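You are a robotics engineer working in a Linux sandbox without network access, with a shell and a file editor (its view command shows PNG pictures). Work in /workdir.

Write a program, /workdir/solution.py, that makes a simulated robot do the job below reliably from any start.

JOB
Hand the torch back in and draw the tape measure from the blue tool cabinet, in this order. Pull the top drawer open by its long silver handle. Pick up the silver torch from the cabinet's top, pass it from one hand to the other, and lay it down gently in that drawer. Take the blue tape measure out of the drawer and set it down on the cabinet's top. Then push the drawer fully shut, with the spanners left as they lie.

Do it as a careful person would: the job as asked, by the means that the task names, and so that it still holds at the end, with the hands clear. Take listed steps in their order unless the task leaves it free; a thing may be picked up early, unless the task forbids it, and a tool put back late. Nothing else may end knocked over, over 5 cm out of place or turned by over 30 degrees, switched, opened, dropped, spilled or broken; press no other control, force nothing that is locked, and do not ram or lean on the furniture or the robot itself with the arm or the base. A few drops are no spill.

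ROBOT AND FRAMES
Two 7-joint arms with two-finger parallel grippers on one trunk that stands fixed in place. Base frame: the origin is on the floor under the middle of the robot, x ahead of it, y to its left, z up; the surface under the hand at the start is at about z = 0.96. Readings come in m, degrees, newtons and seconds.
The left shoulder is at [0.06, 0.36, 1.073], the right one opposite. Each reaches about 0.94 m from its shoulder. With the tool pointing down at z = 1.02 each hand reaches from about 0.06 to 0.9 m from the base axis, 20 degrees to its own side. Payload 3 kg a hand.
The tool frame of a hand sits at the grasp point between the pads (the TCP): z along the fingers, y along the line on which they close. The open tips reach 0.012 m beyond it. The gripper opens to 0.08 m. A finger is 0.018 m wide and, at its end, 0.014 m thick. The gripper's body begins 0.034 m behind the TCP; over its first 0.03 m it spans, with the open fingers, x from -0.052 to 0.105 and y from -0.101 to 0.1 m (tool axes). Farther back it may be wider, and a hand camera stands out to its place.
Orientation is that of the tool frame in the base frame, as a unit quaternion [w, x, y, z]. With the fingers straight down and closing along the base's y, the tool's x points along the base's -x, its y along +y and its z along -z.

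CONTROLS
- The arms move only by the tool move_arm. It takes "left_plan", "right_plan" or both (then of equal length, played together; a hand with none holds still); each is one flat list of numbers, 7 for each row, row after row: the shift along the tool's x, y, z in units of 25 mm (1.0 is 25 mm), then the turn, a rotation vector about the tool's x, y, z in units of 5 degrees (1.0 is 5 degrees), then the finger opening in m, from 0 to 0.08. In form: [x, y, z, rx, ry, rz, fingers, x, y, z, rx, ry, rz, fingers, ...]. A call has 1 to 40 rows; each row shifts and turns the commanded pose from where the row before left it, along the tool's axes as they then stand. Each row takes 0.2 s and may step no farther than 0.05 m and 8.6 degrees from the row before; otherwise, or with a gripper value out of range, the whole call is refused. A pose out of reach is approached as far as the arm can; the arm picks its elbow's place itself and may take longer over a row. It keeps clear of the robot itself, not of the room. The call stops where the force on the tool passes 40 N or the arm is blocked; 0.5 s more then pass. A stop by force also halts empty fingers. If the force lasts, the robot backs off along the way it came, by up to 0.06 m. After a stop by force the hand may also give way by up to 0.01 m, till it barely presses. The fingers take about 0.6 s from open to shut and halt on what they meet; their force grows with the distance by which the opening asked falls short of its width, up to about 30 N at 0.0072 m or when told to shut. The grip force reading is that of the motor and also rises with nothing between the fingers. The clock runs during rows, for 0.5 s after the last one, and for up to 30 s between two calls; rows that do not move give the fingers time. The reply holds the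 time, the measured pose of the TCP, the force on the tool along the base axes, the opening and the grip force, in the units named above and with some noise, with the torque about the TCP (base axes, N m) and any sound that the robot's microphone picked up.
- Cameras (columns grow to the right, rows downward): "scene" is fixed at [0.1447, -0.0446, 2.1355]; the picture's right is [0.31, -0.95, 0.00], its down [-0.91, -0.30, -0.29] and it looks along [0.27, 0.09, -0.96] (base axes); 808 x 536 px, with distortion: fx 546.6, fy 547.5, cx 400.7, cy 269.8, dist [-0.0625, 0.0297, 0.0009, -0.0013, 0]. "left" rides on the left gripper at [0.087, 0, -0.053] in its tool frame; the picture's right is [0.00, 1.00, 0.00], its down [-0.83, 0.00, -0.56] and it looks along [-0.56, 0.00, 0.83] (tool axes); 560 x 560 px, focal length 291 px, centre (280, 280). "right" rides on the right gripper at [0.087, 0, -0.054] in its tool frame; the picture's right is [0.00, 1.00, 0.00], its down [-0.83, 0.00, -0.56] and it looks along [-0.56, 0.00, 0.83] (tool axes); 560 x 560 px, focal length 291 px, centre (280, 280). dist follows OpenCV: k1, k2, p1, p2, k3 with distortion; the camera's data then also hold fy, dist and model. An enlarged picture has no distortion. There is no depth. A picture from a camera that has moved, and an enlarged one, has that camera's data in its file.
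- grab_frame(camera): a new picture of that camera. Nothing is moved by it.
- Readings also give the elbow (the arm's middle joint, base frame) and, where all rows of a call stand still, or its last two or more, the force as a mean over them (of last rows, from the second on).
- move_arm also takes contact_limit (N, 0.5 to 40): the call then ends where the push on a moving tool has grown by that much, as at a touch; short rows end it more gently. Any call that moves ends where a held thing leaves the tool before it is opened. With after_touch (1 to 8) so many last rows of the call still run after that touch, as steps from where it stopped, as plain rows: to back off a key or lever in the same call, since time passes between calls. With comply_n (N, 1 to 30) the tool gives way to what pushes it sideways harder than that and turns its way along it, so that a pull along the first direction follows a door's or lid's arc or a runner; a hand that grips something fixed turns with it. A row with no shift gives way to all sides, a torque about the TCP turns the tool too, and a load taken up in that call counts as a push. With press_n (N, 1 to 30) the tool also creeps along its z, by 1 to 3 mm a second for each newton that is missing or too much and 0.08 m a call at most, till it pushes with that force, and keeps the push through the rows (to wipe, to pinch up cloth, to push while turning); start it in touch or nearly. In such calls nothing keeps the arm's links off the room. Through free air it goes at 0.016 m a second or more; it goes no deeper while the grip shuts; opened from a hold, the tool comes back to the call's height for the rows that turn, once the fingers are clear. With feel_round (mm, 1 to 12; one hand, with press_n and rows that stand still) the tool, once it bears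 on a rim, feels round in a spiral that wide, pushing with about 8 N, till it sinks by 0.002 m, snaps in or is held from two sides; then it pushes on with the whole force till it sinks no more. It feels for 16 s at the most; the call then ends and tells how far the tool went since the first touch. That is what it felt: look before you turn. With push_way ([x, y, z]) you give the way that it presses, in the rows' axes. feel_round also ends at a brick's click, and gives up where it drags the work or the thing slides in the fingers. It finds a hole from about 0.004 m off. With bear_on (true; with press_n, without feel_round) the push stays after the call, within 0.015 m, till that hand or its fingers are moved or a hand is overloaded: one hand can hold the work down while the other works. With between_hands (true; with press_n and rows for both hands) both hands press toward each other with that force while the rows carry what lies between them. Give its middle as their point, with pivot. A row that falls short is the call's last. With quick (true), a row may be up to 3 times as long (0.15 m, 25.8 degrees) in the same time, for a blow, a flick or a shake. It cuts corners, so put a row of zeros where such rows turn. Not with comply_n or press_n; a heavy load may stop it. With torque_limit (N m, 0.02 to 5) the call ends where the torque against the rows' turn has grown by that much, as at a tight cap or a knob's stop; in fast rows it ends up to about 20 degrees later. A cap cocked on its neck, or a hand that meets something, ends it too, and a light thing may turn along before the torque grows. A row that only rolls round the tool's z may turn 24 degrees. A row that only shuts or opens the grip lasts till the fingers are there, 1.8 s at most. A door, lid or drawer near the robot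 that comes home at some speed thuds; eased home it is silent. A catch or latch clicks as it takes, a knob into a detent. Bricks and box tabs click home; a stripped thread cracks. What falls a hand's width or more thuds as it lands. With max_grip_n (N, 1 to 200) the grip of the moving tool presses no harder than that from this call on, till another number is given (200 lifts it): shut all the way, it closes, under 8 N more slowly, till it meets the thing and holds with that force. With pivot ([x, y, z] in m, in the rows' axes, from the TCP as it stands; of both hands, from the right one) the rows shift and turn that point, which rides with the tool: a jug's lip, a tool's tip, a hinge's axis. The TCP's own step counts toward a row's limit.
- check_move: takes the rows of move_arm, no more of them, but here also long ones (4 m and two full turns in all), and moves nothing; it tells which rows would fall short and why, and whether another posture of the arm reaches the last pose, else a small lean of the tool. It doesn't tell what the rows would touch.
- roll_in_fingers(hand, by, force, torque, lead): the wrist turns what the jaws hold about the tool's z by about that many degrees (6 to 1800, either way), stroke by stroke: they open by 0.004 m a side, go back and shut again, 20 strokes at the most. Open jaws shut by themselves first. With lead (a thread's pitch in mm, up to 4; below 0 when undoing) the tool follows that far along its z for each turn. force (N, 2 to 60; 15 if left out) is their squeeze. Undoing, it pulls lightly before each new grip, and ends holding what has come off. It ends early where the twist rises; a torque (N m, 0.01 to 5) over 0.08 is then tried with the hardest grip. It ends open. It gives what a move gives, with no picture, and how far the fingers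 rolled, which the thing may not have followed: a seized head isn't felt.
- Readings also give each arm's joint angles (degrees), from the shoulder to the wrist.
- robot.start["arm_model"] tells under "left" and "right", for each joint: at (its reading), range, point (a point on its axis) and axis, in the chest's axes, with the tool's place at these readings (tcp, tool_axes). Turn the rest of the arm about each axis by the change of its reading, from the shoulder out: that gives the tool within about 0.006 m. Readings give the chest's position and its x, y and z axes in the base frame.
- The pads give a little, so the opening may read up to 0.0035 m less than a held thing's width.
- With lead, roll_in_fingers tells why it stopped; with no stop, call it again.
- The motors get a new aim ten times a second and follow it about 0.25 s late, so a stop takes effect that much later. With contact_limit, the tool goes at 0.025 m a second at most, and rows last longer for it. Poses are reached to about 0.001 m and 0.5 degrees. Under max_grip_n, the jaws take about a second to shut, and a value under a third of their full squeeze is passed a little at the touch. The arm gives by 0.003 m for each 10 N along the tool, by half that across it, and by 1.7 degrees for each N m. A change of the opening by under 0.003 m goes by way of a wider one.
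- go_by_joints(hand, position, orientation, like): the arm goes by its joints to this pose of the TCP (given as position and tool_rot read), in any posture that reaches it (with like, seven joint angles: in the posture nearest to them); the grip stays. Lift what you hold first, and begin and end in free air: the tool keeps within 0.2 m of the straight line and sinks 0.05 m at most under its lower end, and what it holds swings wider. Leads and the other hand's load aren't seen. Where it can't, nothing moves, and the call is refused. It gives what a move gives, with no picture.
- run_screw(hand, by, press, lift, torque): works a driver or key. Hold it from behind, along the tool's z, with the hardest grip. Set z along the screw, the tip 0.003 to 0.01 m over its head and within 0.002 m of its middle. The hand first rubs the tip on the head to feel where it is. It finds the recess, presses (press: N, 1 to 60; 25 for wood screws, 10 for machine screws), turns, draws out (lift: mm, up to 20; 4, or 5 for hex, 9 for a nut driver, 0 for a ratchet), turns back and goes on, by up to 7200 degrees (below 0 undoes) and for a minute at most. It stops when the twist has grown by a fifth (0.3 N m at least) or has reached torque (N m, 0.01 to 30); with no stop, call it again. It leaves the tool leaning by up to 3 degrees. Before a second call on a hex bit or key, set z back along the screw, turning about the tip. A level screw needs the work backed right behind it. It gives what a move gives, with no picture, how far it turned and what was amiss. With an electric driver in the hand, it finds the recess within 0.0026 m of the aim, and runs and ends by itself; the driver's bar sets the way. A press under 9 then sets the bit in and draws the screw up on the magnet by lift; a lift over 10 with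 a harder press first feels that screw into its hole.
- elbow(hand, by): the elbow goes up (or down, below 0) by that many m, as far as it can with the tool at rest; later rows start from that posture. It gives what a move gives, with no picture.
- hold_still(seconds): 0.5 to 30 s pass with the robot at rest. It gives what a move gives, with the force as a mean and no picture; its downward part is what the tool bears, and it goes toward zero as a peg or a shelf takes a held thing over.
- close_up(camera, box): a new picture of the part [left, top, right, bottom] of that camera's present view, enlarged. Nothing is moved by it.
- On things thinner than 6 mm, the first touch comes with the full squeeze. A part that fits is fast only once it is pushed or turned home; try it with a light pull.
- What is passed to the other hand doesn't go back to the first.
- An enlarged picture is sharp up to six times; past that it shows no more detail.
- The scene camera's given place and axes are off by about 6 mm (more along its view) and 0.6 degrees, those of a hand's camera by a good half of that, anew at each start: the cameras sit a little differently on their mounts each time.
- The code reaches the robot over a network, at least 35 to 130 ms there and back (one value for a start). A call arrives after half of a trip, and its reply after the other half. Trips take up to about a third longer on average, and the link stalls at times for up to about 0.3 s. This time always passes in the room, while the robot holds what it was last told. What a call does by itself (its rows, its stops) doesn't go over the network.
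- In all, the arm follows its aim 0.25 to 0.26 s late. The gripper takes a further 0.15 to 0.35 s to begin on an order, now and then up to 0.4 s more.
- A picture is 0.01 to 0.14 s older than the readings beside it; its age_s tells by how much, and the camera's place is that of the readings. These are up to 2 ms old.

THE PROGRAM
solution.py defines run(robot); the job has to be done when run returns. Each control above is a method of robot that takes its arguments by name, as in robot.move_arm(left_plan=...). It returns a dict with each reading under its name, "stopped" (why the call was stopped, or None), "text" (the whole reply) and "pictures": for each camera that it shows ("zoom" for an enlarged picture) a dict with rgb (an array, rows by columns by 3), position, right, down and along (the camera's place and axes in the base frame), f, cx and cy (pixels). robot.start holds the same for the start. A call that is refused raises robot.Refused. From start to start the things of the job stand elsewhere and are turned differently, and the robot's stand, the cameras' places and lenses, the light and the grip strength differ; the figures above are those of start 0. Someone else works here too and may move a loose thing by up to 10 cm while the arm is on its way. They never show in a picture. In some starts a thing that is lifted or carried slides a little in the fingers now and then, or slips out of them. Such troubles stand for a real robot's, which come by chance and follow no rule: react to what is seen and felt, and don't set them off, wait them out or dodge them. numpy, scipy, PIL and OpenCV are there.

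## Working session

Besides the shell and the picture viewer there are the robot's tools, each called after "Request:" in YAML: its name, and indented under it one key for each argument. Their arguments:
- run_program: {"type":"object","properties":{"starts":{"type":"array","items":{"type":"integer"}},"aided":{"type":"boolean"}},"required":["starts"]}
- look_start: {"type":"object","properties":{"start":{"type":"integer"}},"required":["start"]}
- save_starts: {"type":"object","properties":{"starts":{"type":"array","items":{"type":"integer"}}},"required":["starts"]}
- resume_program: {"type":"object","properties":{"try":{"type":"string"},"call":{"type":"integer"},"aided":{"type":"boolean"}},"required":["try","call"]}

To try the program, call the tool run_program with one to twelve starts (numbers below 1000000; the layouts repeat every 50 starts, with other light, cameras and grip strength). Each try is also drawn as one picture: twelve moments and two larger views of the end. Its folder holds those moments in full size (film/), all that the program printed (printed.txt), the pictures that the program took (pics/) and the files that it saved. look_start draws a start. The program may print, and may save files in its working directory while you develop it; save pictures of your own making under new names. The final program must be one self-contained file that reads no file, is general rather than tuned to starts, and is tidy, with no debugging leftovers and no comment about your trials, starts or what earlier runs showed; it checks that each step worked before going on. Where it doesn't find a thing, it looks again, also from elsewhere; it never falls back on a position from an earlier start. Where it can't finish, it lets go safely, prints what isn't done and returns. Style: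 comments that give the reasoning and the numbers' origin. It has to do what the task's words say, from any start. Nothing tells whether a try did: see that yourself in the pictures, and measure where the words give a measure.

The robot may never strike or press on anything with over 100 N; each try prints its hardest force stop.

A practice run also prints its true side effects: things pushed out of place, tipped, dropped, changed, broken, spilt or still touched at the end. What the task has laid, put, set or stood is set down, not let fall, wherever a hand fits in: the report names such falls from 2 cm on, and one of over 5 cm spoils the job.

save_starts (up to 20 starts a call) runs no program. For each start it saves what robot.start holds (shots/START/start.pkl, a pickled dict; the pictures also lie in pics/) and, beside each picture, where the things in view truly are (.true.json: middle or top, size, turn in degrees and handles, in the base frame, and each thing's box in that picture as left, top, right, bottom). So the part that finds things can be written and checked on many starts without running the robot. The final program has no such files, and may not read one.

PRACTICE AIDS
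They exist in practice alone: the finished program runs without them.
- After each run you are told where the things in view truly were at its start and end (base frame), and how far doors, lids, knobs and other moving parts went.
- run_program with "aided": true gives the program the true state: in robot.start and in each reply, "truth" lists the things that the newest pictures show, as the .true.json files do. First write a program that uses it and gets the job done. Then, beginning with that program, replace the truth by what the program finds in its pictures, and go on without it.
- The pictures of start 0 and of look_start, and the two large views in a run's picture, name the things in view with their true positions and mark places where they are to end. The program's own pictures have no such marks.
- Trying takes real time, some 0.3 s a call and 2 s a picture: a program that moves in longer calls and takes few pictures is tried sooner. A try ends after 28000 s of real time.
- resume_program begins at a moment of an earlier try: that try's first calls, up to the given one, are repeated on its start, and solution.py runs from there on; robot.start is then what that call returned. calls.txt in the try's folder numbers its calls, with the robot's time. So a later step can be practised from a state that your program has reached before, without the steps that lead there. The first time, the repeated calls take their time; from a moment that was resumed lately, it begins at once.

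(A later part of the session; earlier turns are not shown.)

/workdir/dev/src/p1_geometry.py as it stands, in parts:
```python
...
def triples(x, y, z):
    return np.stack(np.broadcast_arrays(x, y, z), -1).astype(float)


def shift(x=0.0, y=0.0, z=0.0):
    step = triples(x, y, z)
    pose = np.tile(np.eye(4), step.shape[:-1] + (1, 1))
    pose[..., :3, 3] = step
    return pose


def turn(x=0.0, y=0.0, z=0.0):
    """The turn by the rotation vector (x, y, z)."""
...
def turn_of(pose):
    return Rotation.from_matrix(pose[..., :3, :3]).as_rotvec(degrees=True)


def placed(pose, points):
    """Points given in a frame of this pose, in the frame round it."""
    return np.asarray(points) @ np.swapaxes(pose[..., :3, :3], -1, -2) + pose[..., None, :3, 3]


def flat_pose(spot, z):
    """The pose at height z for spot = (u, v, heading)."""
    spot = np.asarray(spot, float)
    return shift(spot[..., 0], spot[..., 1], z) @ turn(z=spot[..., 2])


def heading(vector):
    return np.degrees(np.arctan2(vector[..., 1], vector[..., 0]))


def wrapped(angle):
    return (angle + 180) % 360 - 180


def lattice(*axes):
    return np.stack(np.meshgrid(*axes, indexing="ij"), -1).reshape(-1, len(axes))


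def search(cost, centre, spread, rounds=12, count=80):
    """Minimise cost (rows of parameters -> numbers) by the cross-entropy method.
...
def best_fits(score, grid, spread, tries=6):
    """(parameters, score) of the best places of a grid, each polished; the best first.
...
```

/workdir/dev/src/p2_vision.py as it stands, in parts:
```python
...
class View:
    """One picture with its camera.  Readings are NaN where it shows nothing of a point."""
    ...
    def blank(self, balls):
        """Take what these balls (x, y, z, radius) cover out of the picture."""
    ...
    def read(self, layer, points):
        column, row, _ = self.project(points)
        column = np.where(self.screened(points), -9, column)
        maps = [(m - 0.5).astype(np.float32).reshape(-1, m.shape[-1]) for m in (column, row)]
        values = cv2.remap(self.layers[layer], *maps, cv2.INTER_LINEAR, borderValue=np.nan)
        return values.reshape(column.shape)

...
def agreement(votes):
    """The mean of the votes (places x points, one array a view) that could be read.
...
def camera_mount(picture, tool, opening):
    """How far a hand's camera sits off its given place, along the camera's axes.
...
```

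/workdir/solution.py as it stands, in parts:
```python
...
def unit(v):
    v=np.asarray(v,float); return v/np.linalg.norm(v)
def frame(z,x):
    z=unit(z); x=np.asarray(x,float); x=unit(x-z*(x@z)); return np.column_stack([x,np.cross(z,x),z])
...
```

```bash
cd /workdir
cd dev/src; cat >> p2_vision.py <<'E'
def find_spanners(views, area):
    """Poses of the spanners in the drawer: thin bright bars with dark floor round them."""
    along = np.linspace(-0.06, 0.06, 9)
    ends = np.array([-1, -1, 1, 1])
    inside = triples(np.r_[along, along, 0.072 * ends], np.r_[0 * along, 0 * along, 0.008 * np.array([-1, 1, -1, 1])], 0)
    outside = triples(np.r_[along, along, 0.097 * ends], np.r_[0 * along + 0.012, 0 * along - 0.012, 0 * ends], 0)

    def score(spots):
        poses = flat_pose(spots, FLOOR_Z + SPANNER_HALF[2])
        return agreement([view.step("light", placed(poses, inside), placed(poses, outside), 0.4) for view in views])

    grid = lattice(np.arange(area[0], area[1], 0.02), np.arange(area[2], area[3], 0.007), np.arange(-90, 90, 6))
    across = grid[np.abs(grid[:, 2]) > 45]
    grid = np.vstack([grid, across + [0.007, 0, 0], across + [0.014, 0, 0]])
    spanners = []
    for spot, quality in best_fits(score, grid, [0.015, 0.006, 4], tries=10):
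        pose = flat_pose(spot, FLOOR_Z + SPANNER_HALF[2])
        if quality > 0.55 and all(abs((np.linalg.inv(known) @ pose)[1, 3]) > 0.025 for known in spanners):
            spanners.append(pose)
    return spanners


def tape_surface():
    """Patches of the tape measure's skin: points, normals and whether they are blue; and its edges."""
    patches, edges = [], []
    for x, z in lattice(*[np.arange(-0.030, 0.031, 0.004)] * 2):
        for side in (-1, 1):
            # Each face has a blue disc, with a black label on one and a steel clip on the other.
            covered = abs(x) < 0.008 if side > 0 else abs(x) < 0.018 and abs(z) < 0.010
            on_disc = np.hypot(x, z) < 0.024
            if np.hypot(x, z) < 0.033:
                patches.append([x, side * (0.0175 if on_disc else 0.015), z, 0, side, 0, on_disc and not covered])
    for angle in range(0, 360, 7):
        radial = np.array([np.cos(np.radians(angle)), 0, np.sin(np.radians(angle))])
        # The case is round on top and nearly square at its foot.
        power = 2.2 if angle < 180 else 4.5
        point = 0.033 * radial / np.linalg.norm(radial, power)
        normal = unit(np.sign(radial) * np.abs(radial) ** (power - 1))
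        for y in np.arange(-0.014, 0.015, 0.004):
            button = abs(angle - 48) < 15 and abs(y) < 0.008
            patches.append([*(point + 0.003 * button * normal + [0, y, 0]), *normal, button])
        for side in (-1, 1):
            if angle % 21 == 0:
                patches.append([*(0.024 * radial + [0, side * 0.0165, 0]), *radial, True])
            if angle % 14 == 0:
                edges += [[*(point + [0, side * 0.014, 0]), *(np.cos(a) * normal + [0, side * np.sin(a), 0])]
                          for a in (0.1, 0.55, 1.0, 1.45)]
    return np.array(patches), np.array(edges)


TAPE_PATCHES, TAPE_EDGES = tape_surface()


def tape_score(views, poses, every=1):
    """How much blue a tape measure at these poses accounts for, and how well its dark outline fits."""
    patches, edges = TAPE_PATCHES[::every], TAPE_EDGES[::every]
    to_world = np.swapaxes(poses[:, :3, :3], 1, 2)
    points, normals = placed(poses, patches[:, :3]), patches[:, 3:6] @ to_world
    rims, outward = placed(poses, edges[:, :3]), edges[:, 3:] @ to_world
    total = 0
    for view in views:
        facing = np.maximum(0, (normals * unit(view.eye - points)).sum(-1))
        blue = np.clip(view.read("blue", points) / 0.08 - 0.4, 0, 1)
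        # A face seen square on has some 70 blue patches.
        total += every * np.nansum(facing * np.where(patches[:, 6], 2 * blue - 1, -blue), -1) / 70
        grazing = np.exp(-((outward * unit(view.eye - rims)).sum(-1) / 0.2) ** 2)
        darker = view.step("light", rims + 0.002 * outward, rims - 0.002 * outward, 0.25)
        total += 0.5 * np.nansum(grazing * darker, -1) / grazing.sum(-1)
    return total


def resting_tape(spots, level, roll):
    """Standing on its foot (roll 0) or lying on one of its faces (roll 90 or -90)."""
    return flat_pose(spots, level + TAPE_HALF[1 if roll else 2]) @ turn(x=roll)


def find_tape(views, area, level):
    """Pose and quality of the best tape measure resting at this level in the area."""
    # Only places with some blue near them in a picture are worth a fit.
    places = lattice(np.arange(area[0], area[1], 0.01), np.arange(area[2], area[3], 0.01))
    cloud = triples(places[:, :1], places[:, 1:], level + 0.033) + 0.009 * lattice(*[np.arange(-3, 4)] * 3)
    blue = sum((view.read("blue", cloud) > 0.08).sum(-1) for view in views)
    places = places[np.argsort(-blue)[:250]]
    grid = np.array([[*place, yaw] for place in places for yaw in range(0, 360, 24)])
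    fits = []
    for roll in (0, 90, -90):
        def score(spots, every=1):
            return tape_score(views, resting_tape(spots, level, roll), every)
        for spot, _ in best_fits(lambda spots: score(spots, 5), grid, [0.006, 0.006, 12], tries=2 if roll else 4):
            spot, cost = search(lambda spots: -score(spots), spot, [0.003, 0.003, 6], rounds=8, count=40)
            fits.append((resting_tape(spot, level, roll), -cost))
    return max(fits, key=lambda fit: fit[1])


E
cat > p3_model.py <<'E'
# ---------------------------------------------------------------- the model of hands and room

# A stance is a hand's pose as six numbers: u, v, z, the lean of the fingers from straight
# down (a level rotation vector) and the yaw.  Paths are straight lines in these numbers,
# so that a yaw of over half a turn can be taken the way round that the wrist allows.
DOWN = turn(y=180)
UP = np.array([0, 0, 1, 0, 0, 0.0])
WIDE = 0.08
CAMERA_AT = np.array([0.087, 0, -0.053])
CAMERA_AXES = np.array([[0, 1, 0], [-0.828, 0, -0.561], [-0.561, 0, 0.828]]).T
# The arms are mirror images of each other.
MIRROR = {"left": 1, "right": -1}


def pose_of(stance):
    u, v, z, lean_u, lean_v, yaw = np.moveaxis(np.asarray(stance, float), -1, 0)
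    return shift(u, v, z) @ turn(lean_u, lean_v) @ turn(z=yaw) @ DOWN


def stance_of(pose, near_yaw=0.0):
    fingers = pose[..., :3, 2]
    lean = unit(np.cross([0, 0, -1], fingers)) * np.degrees(np.arccos(np.clip(-fingers[..., 2:], -1, 1)))
    yaw = heading((turn(-lean[..., 0], -lean[..., 1]) @ pose @ DOWN)[..., :3, 0])
    return np.concatenate([pose[..., :3, 3], lean[..., :2], (near_yaw + wrapped(yaw - near_yaw))[..., None]], -1)


def dense(path, step, twist):
    """The path with stances put in, so that no two are more than step and twist apart."""
    stances = [np.asarray(path[0], float)]
    for a, b in zip(path, path[1:]):
        change = np.asarray(b) - a
        turned = np.linalg.norm(change[3:5]) + abs(change[5])
        parts = int(np.ceil(max(np.linalg.norm(change[:3]) / step, turned / twist, 1e-3)))
        stances += [a + change * k / parts for k in range(1, parts + 1)]
    return np.array(stances)


def hand_balls(hand, opening):
    """Balls (x, y, z, radius) that fill the gripper and the last link, in the tool's frame."""
    finger = [(x, y, 0.008, 0.004) for x in (-0.005, 0.005) for y in (0.004, 0.010)]
    finger += [(x, 0.0075, z, 0.0075) for x in (-0.002, 0.002) for z in (0.003, -0.005)]
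    finger += [(0, 0.011, -0.015, 0.011), (0, 0.014, -0.027, 0.012)]
    balls = [(x, side * (opening / 2 + y), z, r) for x, y, z, r in finger for side in (-1, 1)]
    balls += [(x, y, -0.046, 0.012) for x in (-0.008, 0.008) for y in np.linspace(-0.09, 0.09, 11)]
    balls += [(0, y, z, 0.022) for y in np.linspace(-0.081, 0.081, 7) for z in (-0.066, -0.088)]
    # The box on one side of the body, and the camera with its stalk on the other.
    balls += [(-0.039, y, z, 0.014) for y in (-0.006, 0.006) for z in (-0.054, -0.073)]
    balls += [(0.093, 0, -0.067, 0.021)] + [(x, 0, -0.108 + 0.436 * x, 0.007) for x in np.arange(0.025, 0.08, 0.009)]
    # The flange, the last link, and the knob on its side.
    balls += [(0, 0, -0.095, 0.033)] + [(0, 0, z, 0.047) for z in np.arange(-0.135, -0.26, -0.03)]
    balls += [(-r, MIRROR[hand] * r, -0.131, 0.025) for r in (0.028, 0.046)]
    return np.array(balls)


# An upright prism in its own frame, with the corners of its outline rounded by radius.
Prism = namedtuple("Prism", "pose half radius", defaults=[0.0])


def block(u, v, z):
    low, high = np.array([u, v, z]).T
    return Prism(shift(*(low + high) / 2), (high - low) / 2)


def post(radius, low, high):
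    return Prism(shift(z=(low + high) / 2), np.array([radius, radius, (high - low) / 2]), radius)


def moved(pose, prisms):
    return [prism._replace(pose=pose @ prism.pose) for prism in prisms]


def gap_to(prism, centres, radii):
    """The least distance of each set of balls from the prism; below 0 where they overlap."""
    pose = prism.pose.astype(np.float32)
    x, y, z = np.abs(pose[:3, :3].T @ (centres.reshape(-1, 3) - pose[:3, 3]).T)
    half_x, half_y, half_z = map(float, prism.half)
    x, y, z = x - (half_x - prism.radius), y - (half_y - prism.radius), z - half_z

    def corner(a, b):
        return np.sqrt(np.maximum(a, 0) ** 2 + np.maximum(b, 0) ** 2) + np.minimum(np.maximum(a, b), 0)

    return (corner(corner(x, y) - prism.radius, z).reshape(centres.shape[:-1]) - radii).min(-1)


SOLIDS = {
    "torch": moved(turn(y=90), [post(0.015, -0.0835, 0.03), post(0.022, 0.03, 0.0835)]),
    "tape": [Prism(turn(x=90), TAPE_HALF[[0, 2, 1]], 0.012)],
    "spanner": [Prism(np.eye(4), SPANNER_HALF, 0.012)],
    # Its body, its handle and lever, and its spout.
    "oil can": [post(0.04, 0, 0.115), block((-0.068, 0), (-0.012, 0.012), (0, 0.14)),
                block((-0.005, 0.125), (-0.012, 0.012), (0.12, 0.19))],
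    # Wide enough for the handle on any side.
    "jug": [post(0.09, 0, 0.148)],
}
CARRIED_BALLS = {
    "torch": np.array([(s, 0, 0, np.interp(s, TORCH_STATIONS, TORCH_RADII)) for s in np.linspace(-0.073, 0.07, 12)]),
    "tape": np.array([(x, y, z, 0.012) for x in (-0.024, 0, 0.024) for y in (-0.006, 0.006) for z in (-0.0215, 0, 0.0215)]),
}

# A thing in a hand: its name, its pose in the tool's frame and the width it is held by.
Load = namedtuple("Load", "name grip width")


class World:
    """Where everything is, and how near a hand at some stance comes to it."""

    def __init__(self, shoulders):
        self.shoulders = shoulders
        self.opening = 0.0
        self.things = {}        # name -> pose, of those that lie somewhere
        self.spanners = []

    def slide_drawer(self, opening):
        step = shift(self.opening - opening)
        self.opening = opening
        self.spanners = [step @ pose for pose in self.spanners]
        self.things = {name: step @ pose if pose[2, 3] < RAIL_Z else pose for name, pose in self.things.items()}

    def drawer_area(self, margin):
        return (DRAWER_FRONT - self.opening + margin, DRAWER_BACK - self.opening - margin,
                margin - DRAWER_HALF, DRAWER_HALF - margin)

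    def screens(self):
        """What hides things in the drawer: the top, and the front panel with the handle."""
        return [(-0.003, DEPTH, RAIL_Z), (-0.003, DEPTH, RIM_Z),
                (HANDLE_U - self.opening, DRAWER_FRONT + 0.003 - self.opening, PANEL_Z)]

    def solids(self):
        width, inside, panel = (-HALF_WIDTH, HALF_WIDTH), (-DRAWER_HALF, DRAWER_HALF), DRAWER_HALF + 0.012
        rim = (MAT_Z - 0.01, RIM_Z)
        solids = [block((0, DEPTH), width, (RAIL_Z, MAT_Z)), block((HANDLE_U, DEPTH), width, (0, 0.835)),
                  block((0, RIM_WIDTH), width, rim), block((DEPTH - RIM_WIDTH, DEPTH), width, rim)]
        drawer = [block((0, DRAWER_BACK), inside, (0.835, FLOOR_Z)),
                  block((0, DRAWER_FRONT), (-panel, panel), (0.835, PANEL_Z)),
                  block((HANDLE_U, 0), (-HANDLE_HALF, HANDLE_HALF), (PANEL_Z - HANDLE_THICK, PANEL_Z)),
                  block((DRAWER_BACK, DRAWER_BACK + 0.02), inside, (0.835, WALL_Z))]
        for side in (-1, 1):
            solids += [block((0, DEPTH), sorted((side * (HALF_WIDTH - RIM_WIDTH), side * HALF_WIDTH)), (0, RIM_Z))]
            drawer += [block((0, DRAWER_BACK), sorted((side * DRAWER_HALF, side * panel)), (0.835, WALL_Z))]
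        solids += moved(shift(-self.opening), drawer)
        for name, pose in [*self.things.items(), *(("spanner", pose) for pose in self.spanners)]:
            solids += moved(pose, SOLIDS[name])
        return solids

    def wrist(self, hand, poses):
        """The wrist's centre, its direction from the tool's axis, and the direction to the elbow.

        The arm picks its elbow's place itself; it is taken to be above the line from the
        shoulder to the wrist.  The lengths are those between the points of its arm_model.
        """
        shoulder, axis = self.shoulders[hand], poses[..., :3, 2]
        centre = hub = poses[..., :3, 3] - 0.207 * axis
        for _ in range(3):
            span = np.linalg.norm(centre - shoulder, axis=-1, keepdims=True)
            line = (centre - shoulder) / span
            along = np.clip((span ** 2 + 0.327 ** 2 - 0.393 ** 2) / (2 * span), -0.327, 0.327)
            elbow = shoulder + along * line + np.sqrt(0.327 ** 2 - along ** 2) * unit([0, 0, 1] - line[..., 2:] * line)
            back = unit(elbow - centre)
            offset = unit(back - (back * axis).sum(-1, keepdims=True) * axis)
            centre = hub + 0.088 * offset
        return centre, offset, back

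    def roll(self, hand, poses):
        """The last joint's angle from the middle of its range, which ends at 164 each way."""
        offset = self.wrist(hand, poses)[1]
        angle = np.degrees(np.arctan2((offset * poses[..., :3, 1]).sum(-1), (offset * poses[..., :3, 0]).sum(-1)))
        return wrapped(angle + 45 * MIRROR[hand])

    def strain(self, hand, poses):
        """A cost that grows from 0 to 1 and over as the arm nears the ends of its reach."""
        span = np.linalg.norm(self.wrist(hand, poses)[0] - self.shoulders[hand], axis=-1)
        return (np.maximum(0, (span - 0.66) / 0.05) ** 4 + np.maximum(0, (0.3 - span) / 0.08) ** 2
                + np.maximum(0, (np.abs(self.roll(hand, poses)) - 125) / 35) ** 2)

    def arm_balls(self, hand, poses, opening):
        """Centres and radii of balls for the hand, the wrist and the end of the forearm."""
        balls = hand_balls(hand, opening)
        centre, offset, back = self.wrist(hand, poses)
        # The forearm joins the wrist from one side.
        side = -MIRROR[hand] * np.cross(poses[..., :3, 2], offset)
        links = [centre - 0.044 * offset, centre, centre + 0.075 * side, centre + 0.07 * side + 0.08 * back,
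                 centre + 0.03 * side + 0.18 * back]
        return (np.concatenate([placed(poses, balls[:, :3]), np.stack(links, -2)], -2),
                np.r_[balls[:, 3], [0.06] * len(links)])

    def ball_gaps(self, centres, radii):
        """The gap to each solid, as the last axis.  Solids far from all the balls count as 0.05 away."""
        centres, radii = centres.astype(np.float32), radii.astype(np.float32)
        flat = centres.reshape(-1, len(radii), 3)
        low, high = (flat.min(0) - radii[:, None]).min(0), (flat.max(0) + radii[:, None]).max(0)
        solids = self.solids()
        gaps = np.full(centres.shape[:-2] + (len(solids),), 0.05)
        for i, prism in enumerate(solids):
            extent = np.abs(prism.pose[:3, :3]) @ prism.half + 0.05
            if np.all(prism.pose[:3, 3] + extent > low) and np.all(prism.pose[:3, 3] - extent < high):
                gaps[..., i] = gap_to(prism, centres, radii)
        return gaps

    def gaps(self, hand, poses, opening, load=None):
        centres, radii = self.arm_balls(hand, poses, opening)
        if load:
            balls = CARRIED_BALLS[load.name]
            centres = np.concatenate([centres, placed(poses @ load.grip, balls[:, :3])], -2)
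            radii = np.r_[radii, balls[:, 3]]
        return self.ball_gaps(centres, radii)

    def least_gap(self, hand, path, opening, load=None):
        return self.gaps(hand, pose_of(dense(path, 0.006, 3)), opening, load).min()


# The cameras place things to about 2 mm, and the arm gets to within 1 mm.
LEAST_GAP = 0.003


def crowding(gaps, margin=0.015):
    """A cost for being nearer than margin to solids; steep under LEAST_GAP."""
    return (np.maximum(0, 1 - gaps / margin) ** 2 + 3 * np.maximum(0, 1 - gaps / (LEAST_GAP + 0.001))).sum(-1)


def way_out(world, hand, stance, opening, load=None):
    """A path from a stance among things up to free air, or None."""
    top = max(stance[2] + 0.07, RIM_Z + 0.05)

    def paths(rows):
        first = stance + rows[:, :6]
        second = first + rows[:, 6:]
        return np.stack([0 * first + stance, first, second, second + np.maximum(0, top - second[:, 2:3]) * UP], 1)

    def cost(rows):
        corners = paths(rows)
        share = np.linspace(0.125, 1, 8)[:, None]
        poses = pose_of(corners[:, :-1, None] + share * np.diff(corners, axis=1)[:, :, None])
        trouble = (crowding(world.gaps(hand, poses, opening, load)) + world.strain(hand, poses)).reshape(len(rows), -1)
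        steps = np.diff(corners, axis=1)
        return (trouble.max(1) + trouble.mean(1) + 1.5 * np.linalg.norm(steps[..., :3], axis=-1).sum(1)
                + np.linalg.norm(steps[..., 3:], axis=-1).sum(1) / 100)

    # Straight up, back along the fingers, and level towards the robot as from under the top.
    back = -pose_of(stance)[:3, 2]
    guesses = np.array([[*first, 0, 0, 0, *second, 0, 0, 0] for first, second in (
        ((0, 0, 0.02), (0, 0, 0.03)), (0.03 * back, 0.04 * back), ((-0.05, 0, 0.002), (-0.09, 0, 0.02)))])
    guesses = guesses[np.argsort(cost(guesses))]
    enough = max(LEAST_GAP, min(0.01, world.gaps(hand, pose_of(stance), opening, load).min() - 0.0005))
    if world.least_gap(hand, paths(guesses)[0], opening, load) >= enough:
        return paths(guesses)[0]
    for guess in guesses:
        row, _ = search(cost, guess, [0.015, 0.015, 0.008, 4, 4, 5, 0.025, 0.025, 0.015, 5, 5, 8], rounds=14, count=64)
        if world.least_gap(hand, paths(row[None])[0], opening, load) >= LEAST_GAP:
            return paths(row[None])[0]
    return None


def free_routes(world, hand, start, goal, opening, load=None):
    """Clear paths through free air, the lowest first: what is carried low can't fall far."""
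    enough = min(0.025, world.gaps(hand, pose_of([start, goal]), opening, load).min() - 0.001)
    routes = []
    for turns in (0, -360, 360):
        end = goal + [0, 0, 0, 0, 0, wrapped(goal[5] - start[5]) + start[5] - goal[5] + turns]
        roll = world.roll(hand, pose_of(dense([start, end], 0.05, 10)))
        # A jump in the roll means that the last joint would have to pass its stop.
        routes.append((np.abs(np.diff(roll)).max() > 90, abs(end[5] - start[5]), end))
    for _, turned, end in sorted(routes, key=lambda route: route[:2])[:2]:
        for rise in (None, 0, 0.04, 0.1, 0.17, 0.25):
            level = 0 if rise is None else min(1.33, max(start[2], end[2]) + rise)
            a, b = (stance + max(0, level - stance[2]) * UP for stance in (start, end))
            # Straight, or round either corner of the rectangle between the two.
            for corner in ((0.5, 0.5), (0, 1), (1, 0)):
                path = [start, a, a + (b - a) * [*corner, 0.5, 0.5, 0.5, 0.5], b, end]
                if turned < 340 and world.gaps(hand, pose_of(dense(path, 0.02, 8)), opening, load).min() >= enough:
                    yield path
                    break


def looking(eye, target, down):
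    """The stance that puts the hand's camera at eye, with target just above the fingers in its picture."""
    sight = unit(np.subtract(target, eye))
    right = unit(np.cross(down, sight))
    camera = np.eye(4)
    camera[:3, :3], camera[:3, 3] = np.column_stack([right, np.cross(sight, right), sight]), eye
    in_tool = shift(*CAMERA_AT)
    in_tool[:3, :3] = CAMERA_AXES
    # The fingers begin 14 degrees under the picture's middle.
    return stance_of(camera @ turn(x=-12) @ np.linalg.inv(in_tool))


E
cat > p4_arms.py <<'E'
# ---------------------------------------------------------------- the robot

class Stuck(Exception):
    """A step could not be done; the text says why."""


class Dropped(Stuck):
    """The thing has left the fingers."""


class Arms:
    """The robot's controls in terms of stances in the working frame."""

    def __init__(self, robot):
        self.robot, self.reply = robot, robot.start
        self.from_base = np.eye(4)
        self.opening = dict.fromkeys(HANDS, WIDE)      # as last asked for
        self.load = dict.fromkeys(HANDS)
        # Rows start from the commanded pose, which no reading gives, so it is kept here.
        self.at = {hand: stance_of(self.pose(hand)) for hand in HANDS}
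        self.mount = {hand: camera_mount(robot.start["pictures"][hand], self.pose(hand), self.width(hand))
                      for hand in HANDS}

    def reframe(self, spot):
        """Work from now on in the frame that lies at this spot of the present one."""
        step = np.linalg.inv(flat_pose(spot, 0))
        self.from_base = step @ self.from_base
        self.at = {hand: stance_of(step @ pose_of(at), at[5]) for hand, at in self.at.items()}

    def shoulders(self):
        start = self.robot.start
        chest = shift(*start["chest position"])
        return {hand: placed(self.from_base @ chest, start["arm_model"][hand]["point"])[0] for hand in HANDS}

    def pose(self, hand):
        w, x, y, z = self.reply[hand + "_tool_rot"]
        pose = shift(*self.reply[hand + "_position"])
        pose[:3, :3] = Rotation.from_quat([x, y, z, w]).as_matrix()
        return self.from_base @ pose

    def width(self, hand):
        return self.reply[hand + "_gripper_width"]

    def force(self, hand):
        return self.from_base[:3, :3] @ self.reply[hand + "_ft_force"]

    def plan(self, hand, stances):
        poses = pose_of(stances)
        steps = np.linalg.inv(poses[:-1]) @ poses[1:]
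        rows = np.column_stack([steps[:, :3, 3] / 0.025, turn_of(steps) / 5, np.full(len(steps), self.opening[hand])])
        return {hand + "_plan": rows.ravel().tolist()}

    def can_follow(self, hand, path):
        for size in (1, 1.5, 2.5, 4):
            stances = dense([self.at[hand], *path], 0.06 * size, 15 * size)
            if len(stances) <= 41:
                break
        try:
            return "every row is in reach" in self.robot.check_move(**self.plan(hand, stances))["text"]
        except self.robot.Refused:
            return False

    def move(self, hand, path, step=0.035, touch=None):
        """Follow the path, step metres in each row of 0.2 s.  False if the hand didn't get to its end.

        With touch (N) the hand creeps, and stops where it meets that force.
        """
        stances = dense([self.at[hand], *path], step, min(8, 400 * step))
        limit = {"contact_limit": touch} if touch else {}
        for first in range(0, len(stances) - 1, 40):
            part = stances[first:first + 41]
            self.reply = self.robot.move_arm(**self.plan(hand, part), **limit)
            arrived = not self.reply["stopped"] and "out of reach" not in self.reply["text"]
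            self.at[hand] = part[-1] if arrived else self.stance_near(hand, part)
            self.check_load(hand)
            if not arrived:
                return False
        return True

    def stance_near(self, hand, stances):
        """The measured stance, with its yaw counted like that of the nearest of these."""
        pose = self.pose(hand)
        errors = np.linalg.inv(pose) @ pose_of(stances)
        distance = np.linalg.norm(errors[:, :3, 3], axis=1) + 0.002 * np.linalg.norm(turn_of(errors), axis=1)
        return stance_of(pose, stances[np.argmin(distance), 5])

    def check_load(self, hand):
        load = self.load[hand]
        # Both things are at least 0.028 thick, so jaws this near shut hold neither.
        if load and self.width(hand) < 0.015:
            self.load[hand] = None
            raise Dropped(f"the {load.name} slipped out of the {hand} hand")

    def set_fingers(self, hand, opening):
        """Open or shut the fingers and return the width that they come to."""
        self.opening[hand] = float(opening)
        self.reply = self.robot.move_arm(**self.plan(hand, [self.at[hand]] * 4))
        if self.reply["stopped"]:
            self.at[hand] = self.stance_near(hand, self.at[hand][None])
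        return self.width(hand)

    def view(self, hand, near=None, size=0.12):
        """A picture from the hand; with near, an enlarged one of what lies within size of that point."""
        if near is None:
            self.reply = self.robot.grab_frame(camera=hand)
            picture = self.reply["pictures"][hand]
        else:
            x, y, depth = (placed(np.linalg.inv(self.pose(hand)), [near])[0] - CAMERA_AT) @ CAMERA_AXES
            lens = self.robot.start["pictures"][hand]
            side, depth = len(lens["rgb"]), max(depth, 0.03)
            half = min(lens["f"] * size / depth, side / 2)
            middle = np.clip(side / 2 + lens["f"] * np.array([x, y]) / depth, half, side - half)
            self.reply = self.robot.close_up(camera=hand, box=[int(b) for b in (*middle - half, *middle + half)])
            picture = self.reply["pictures"]["zoom"]
        view = View(picture, self.from_base, self.mount[hand])
        for each in HANDS:
            balls = hand_balls(each, self.width(each))
            if each == hand:
                # Of its own hand a camera sees the fingers and the front of the body.
                balls = balls[(balls[:, 0] < 0.02) & (balls[:, 2] > -0.05)]
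            view.blank(np.column_stack([placed(self.pose(each), balls[:, :3]), balls[:, 3]]))
        return view


E
```

```text
(no output)
```

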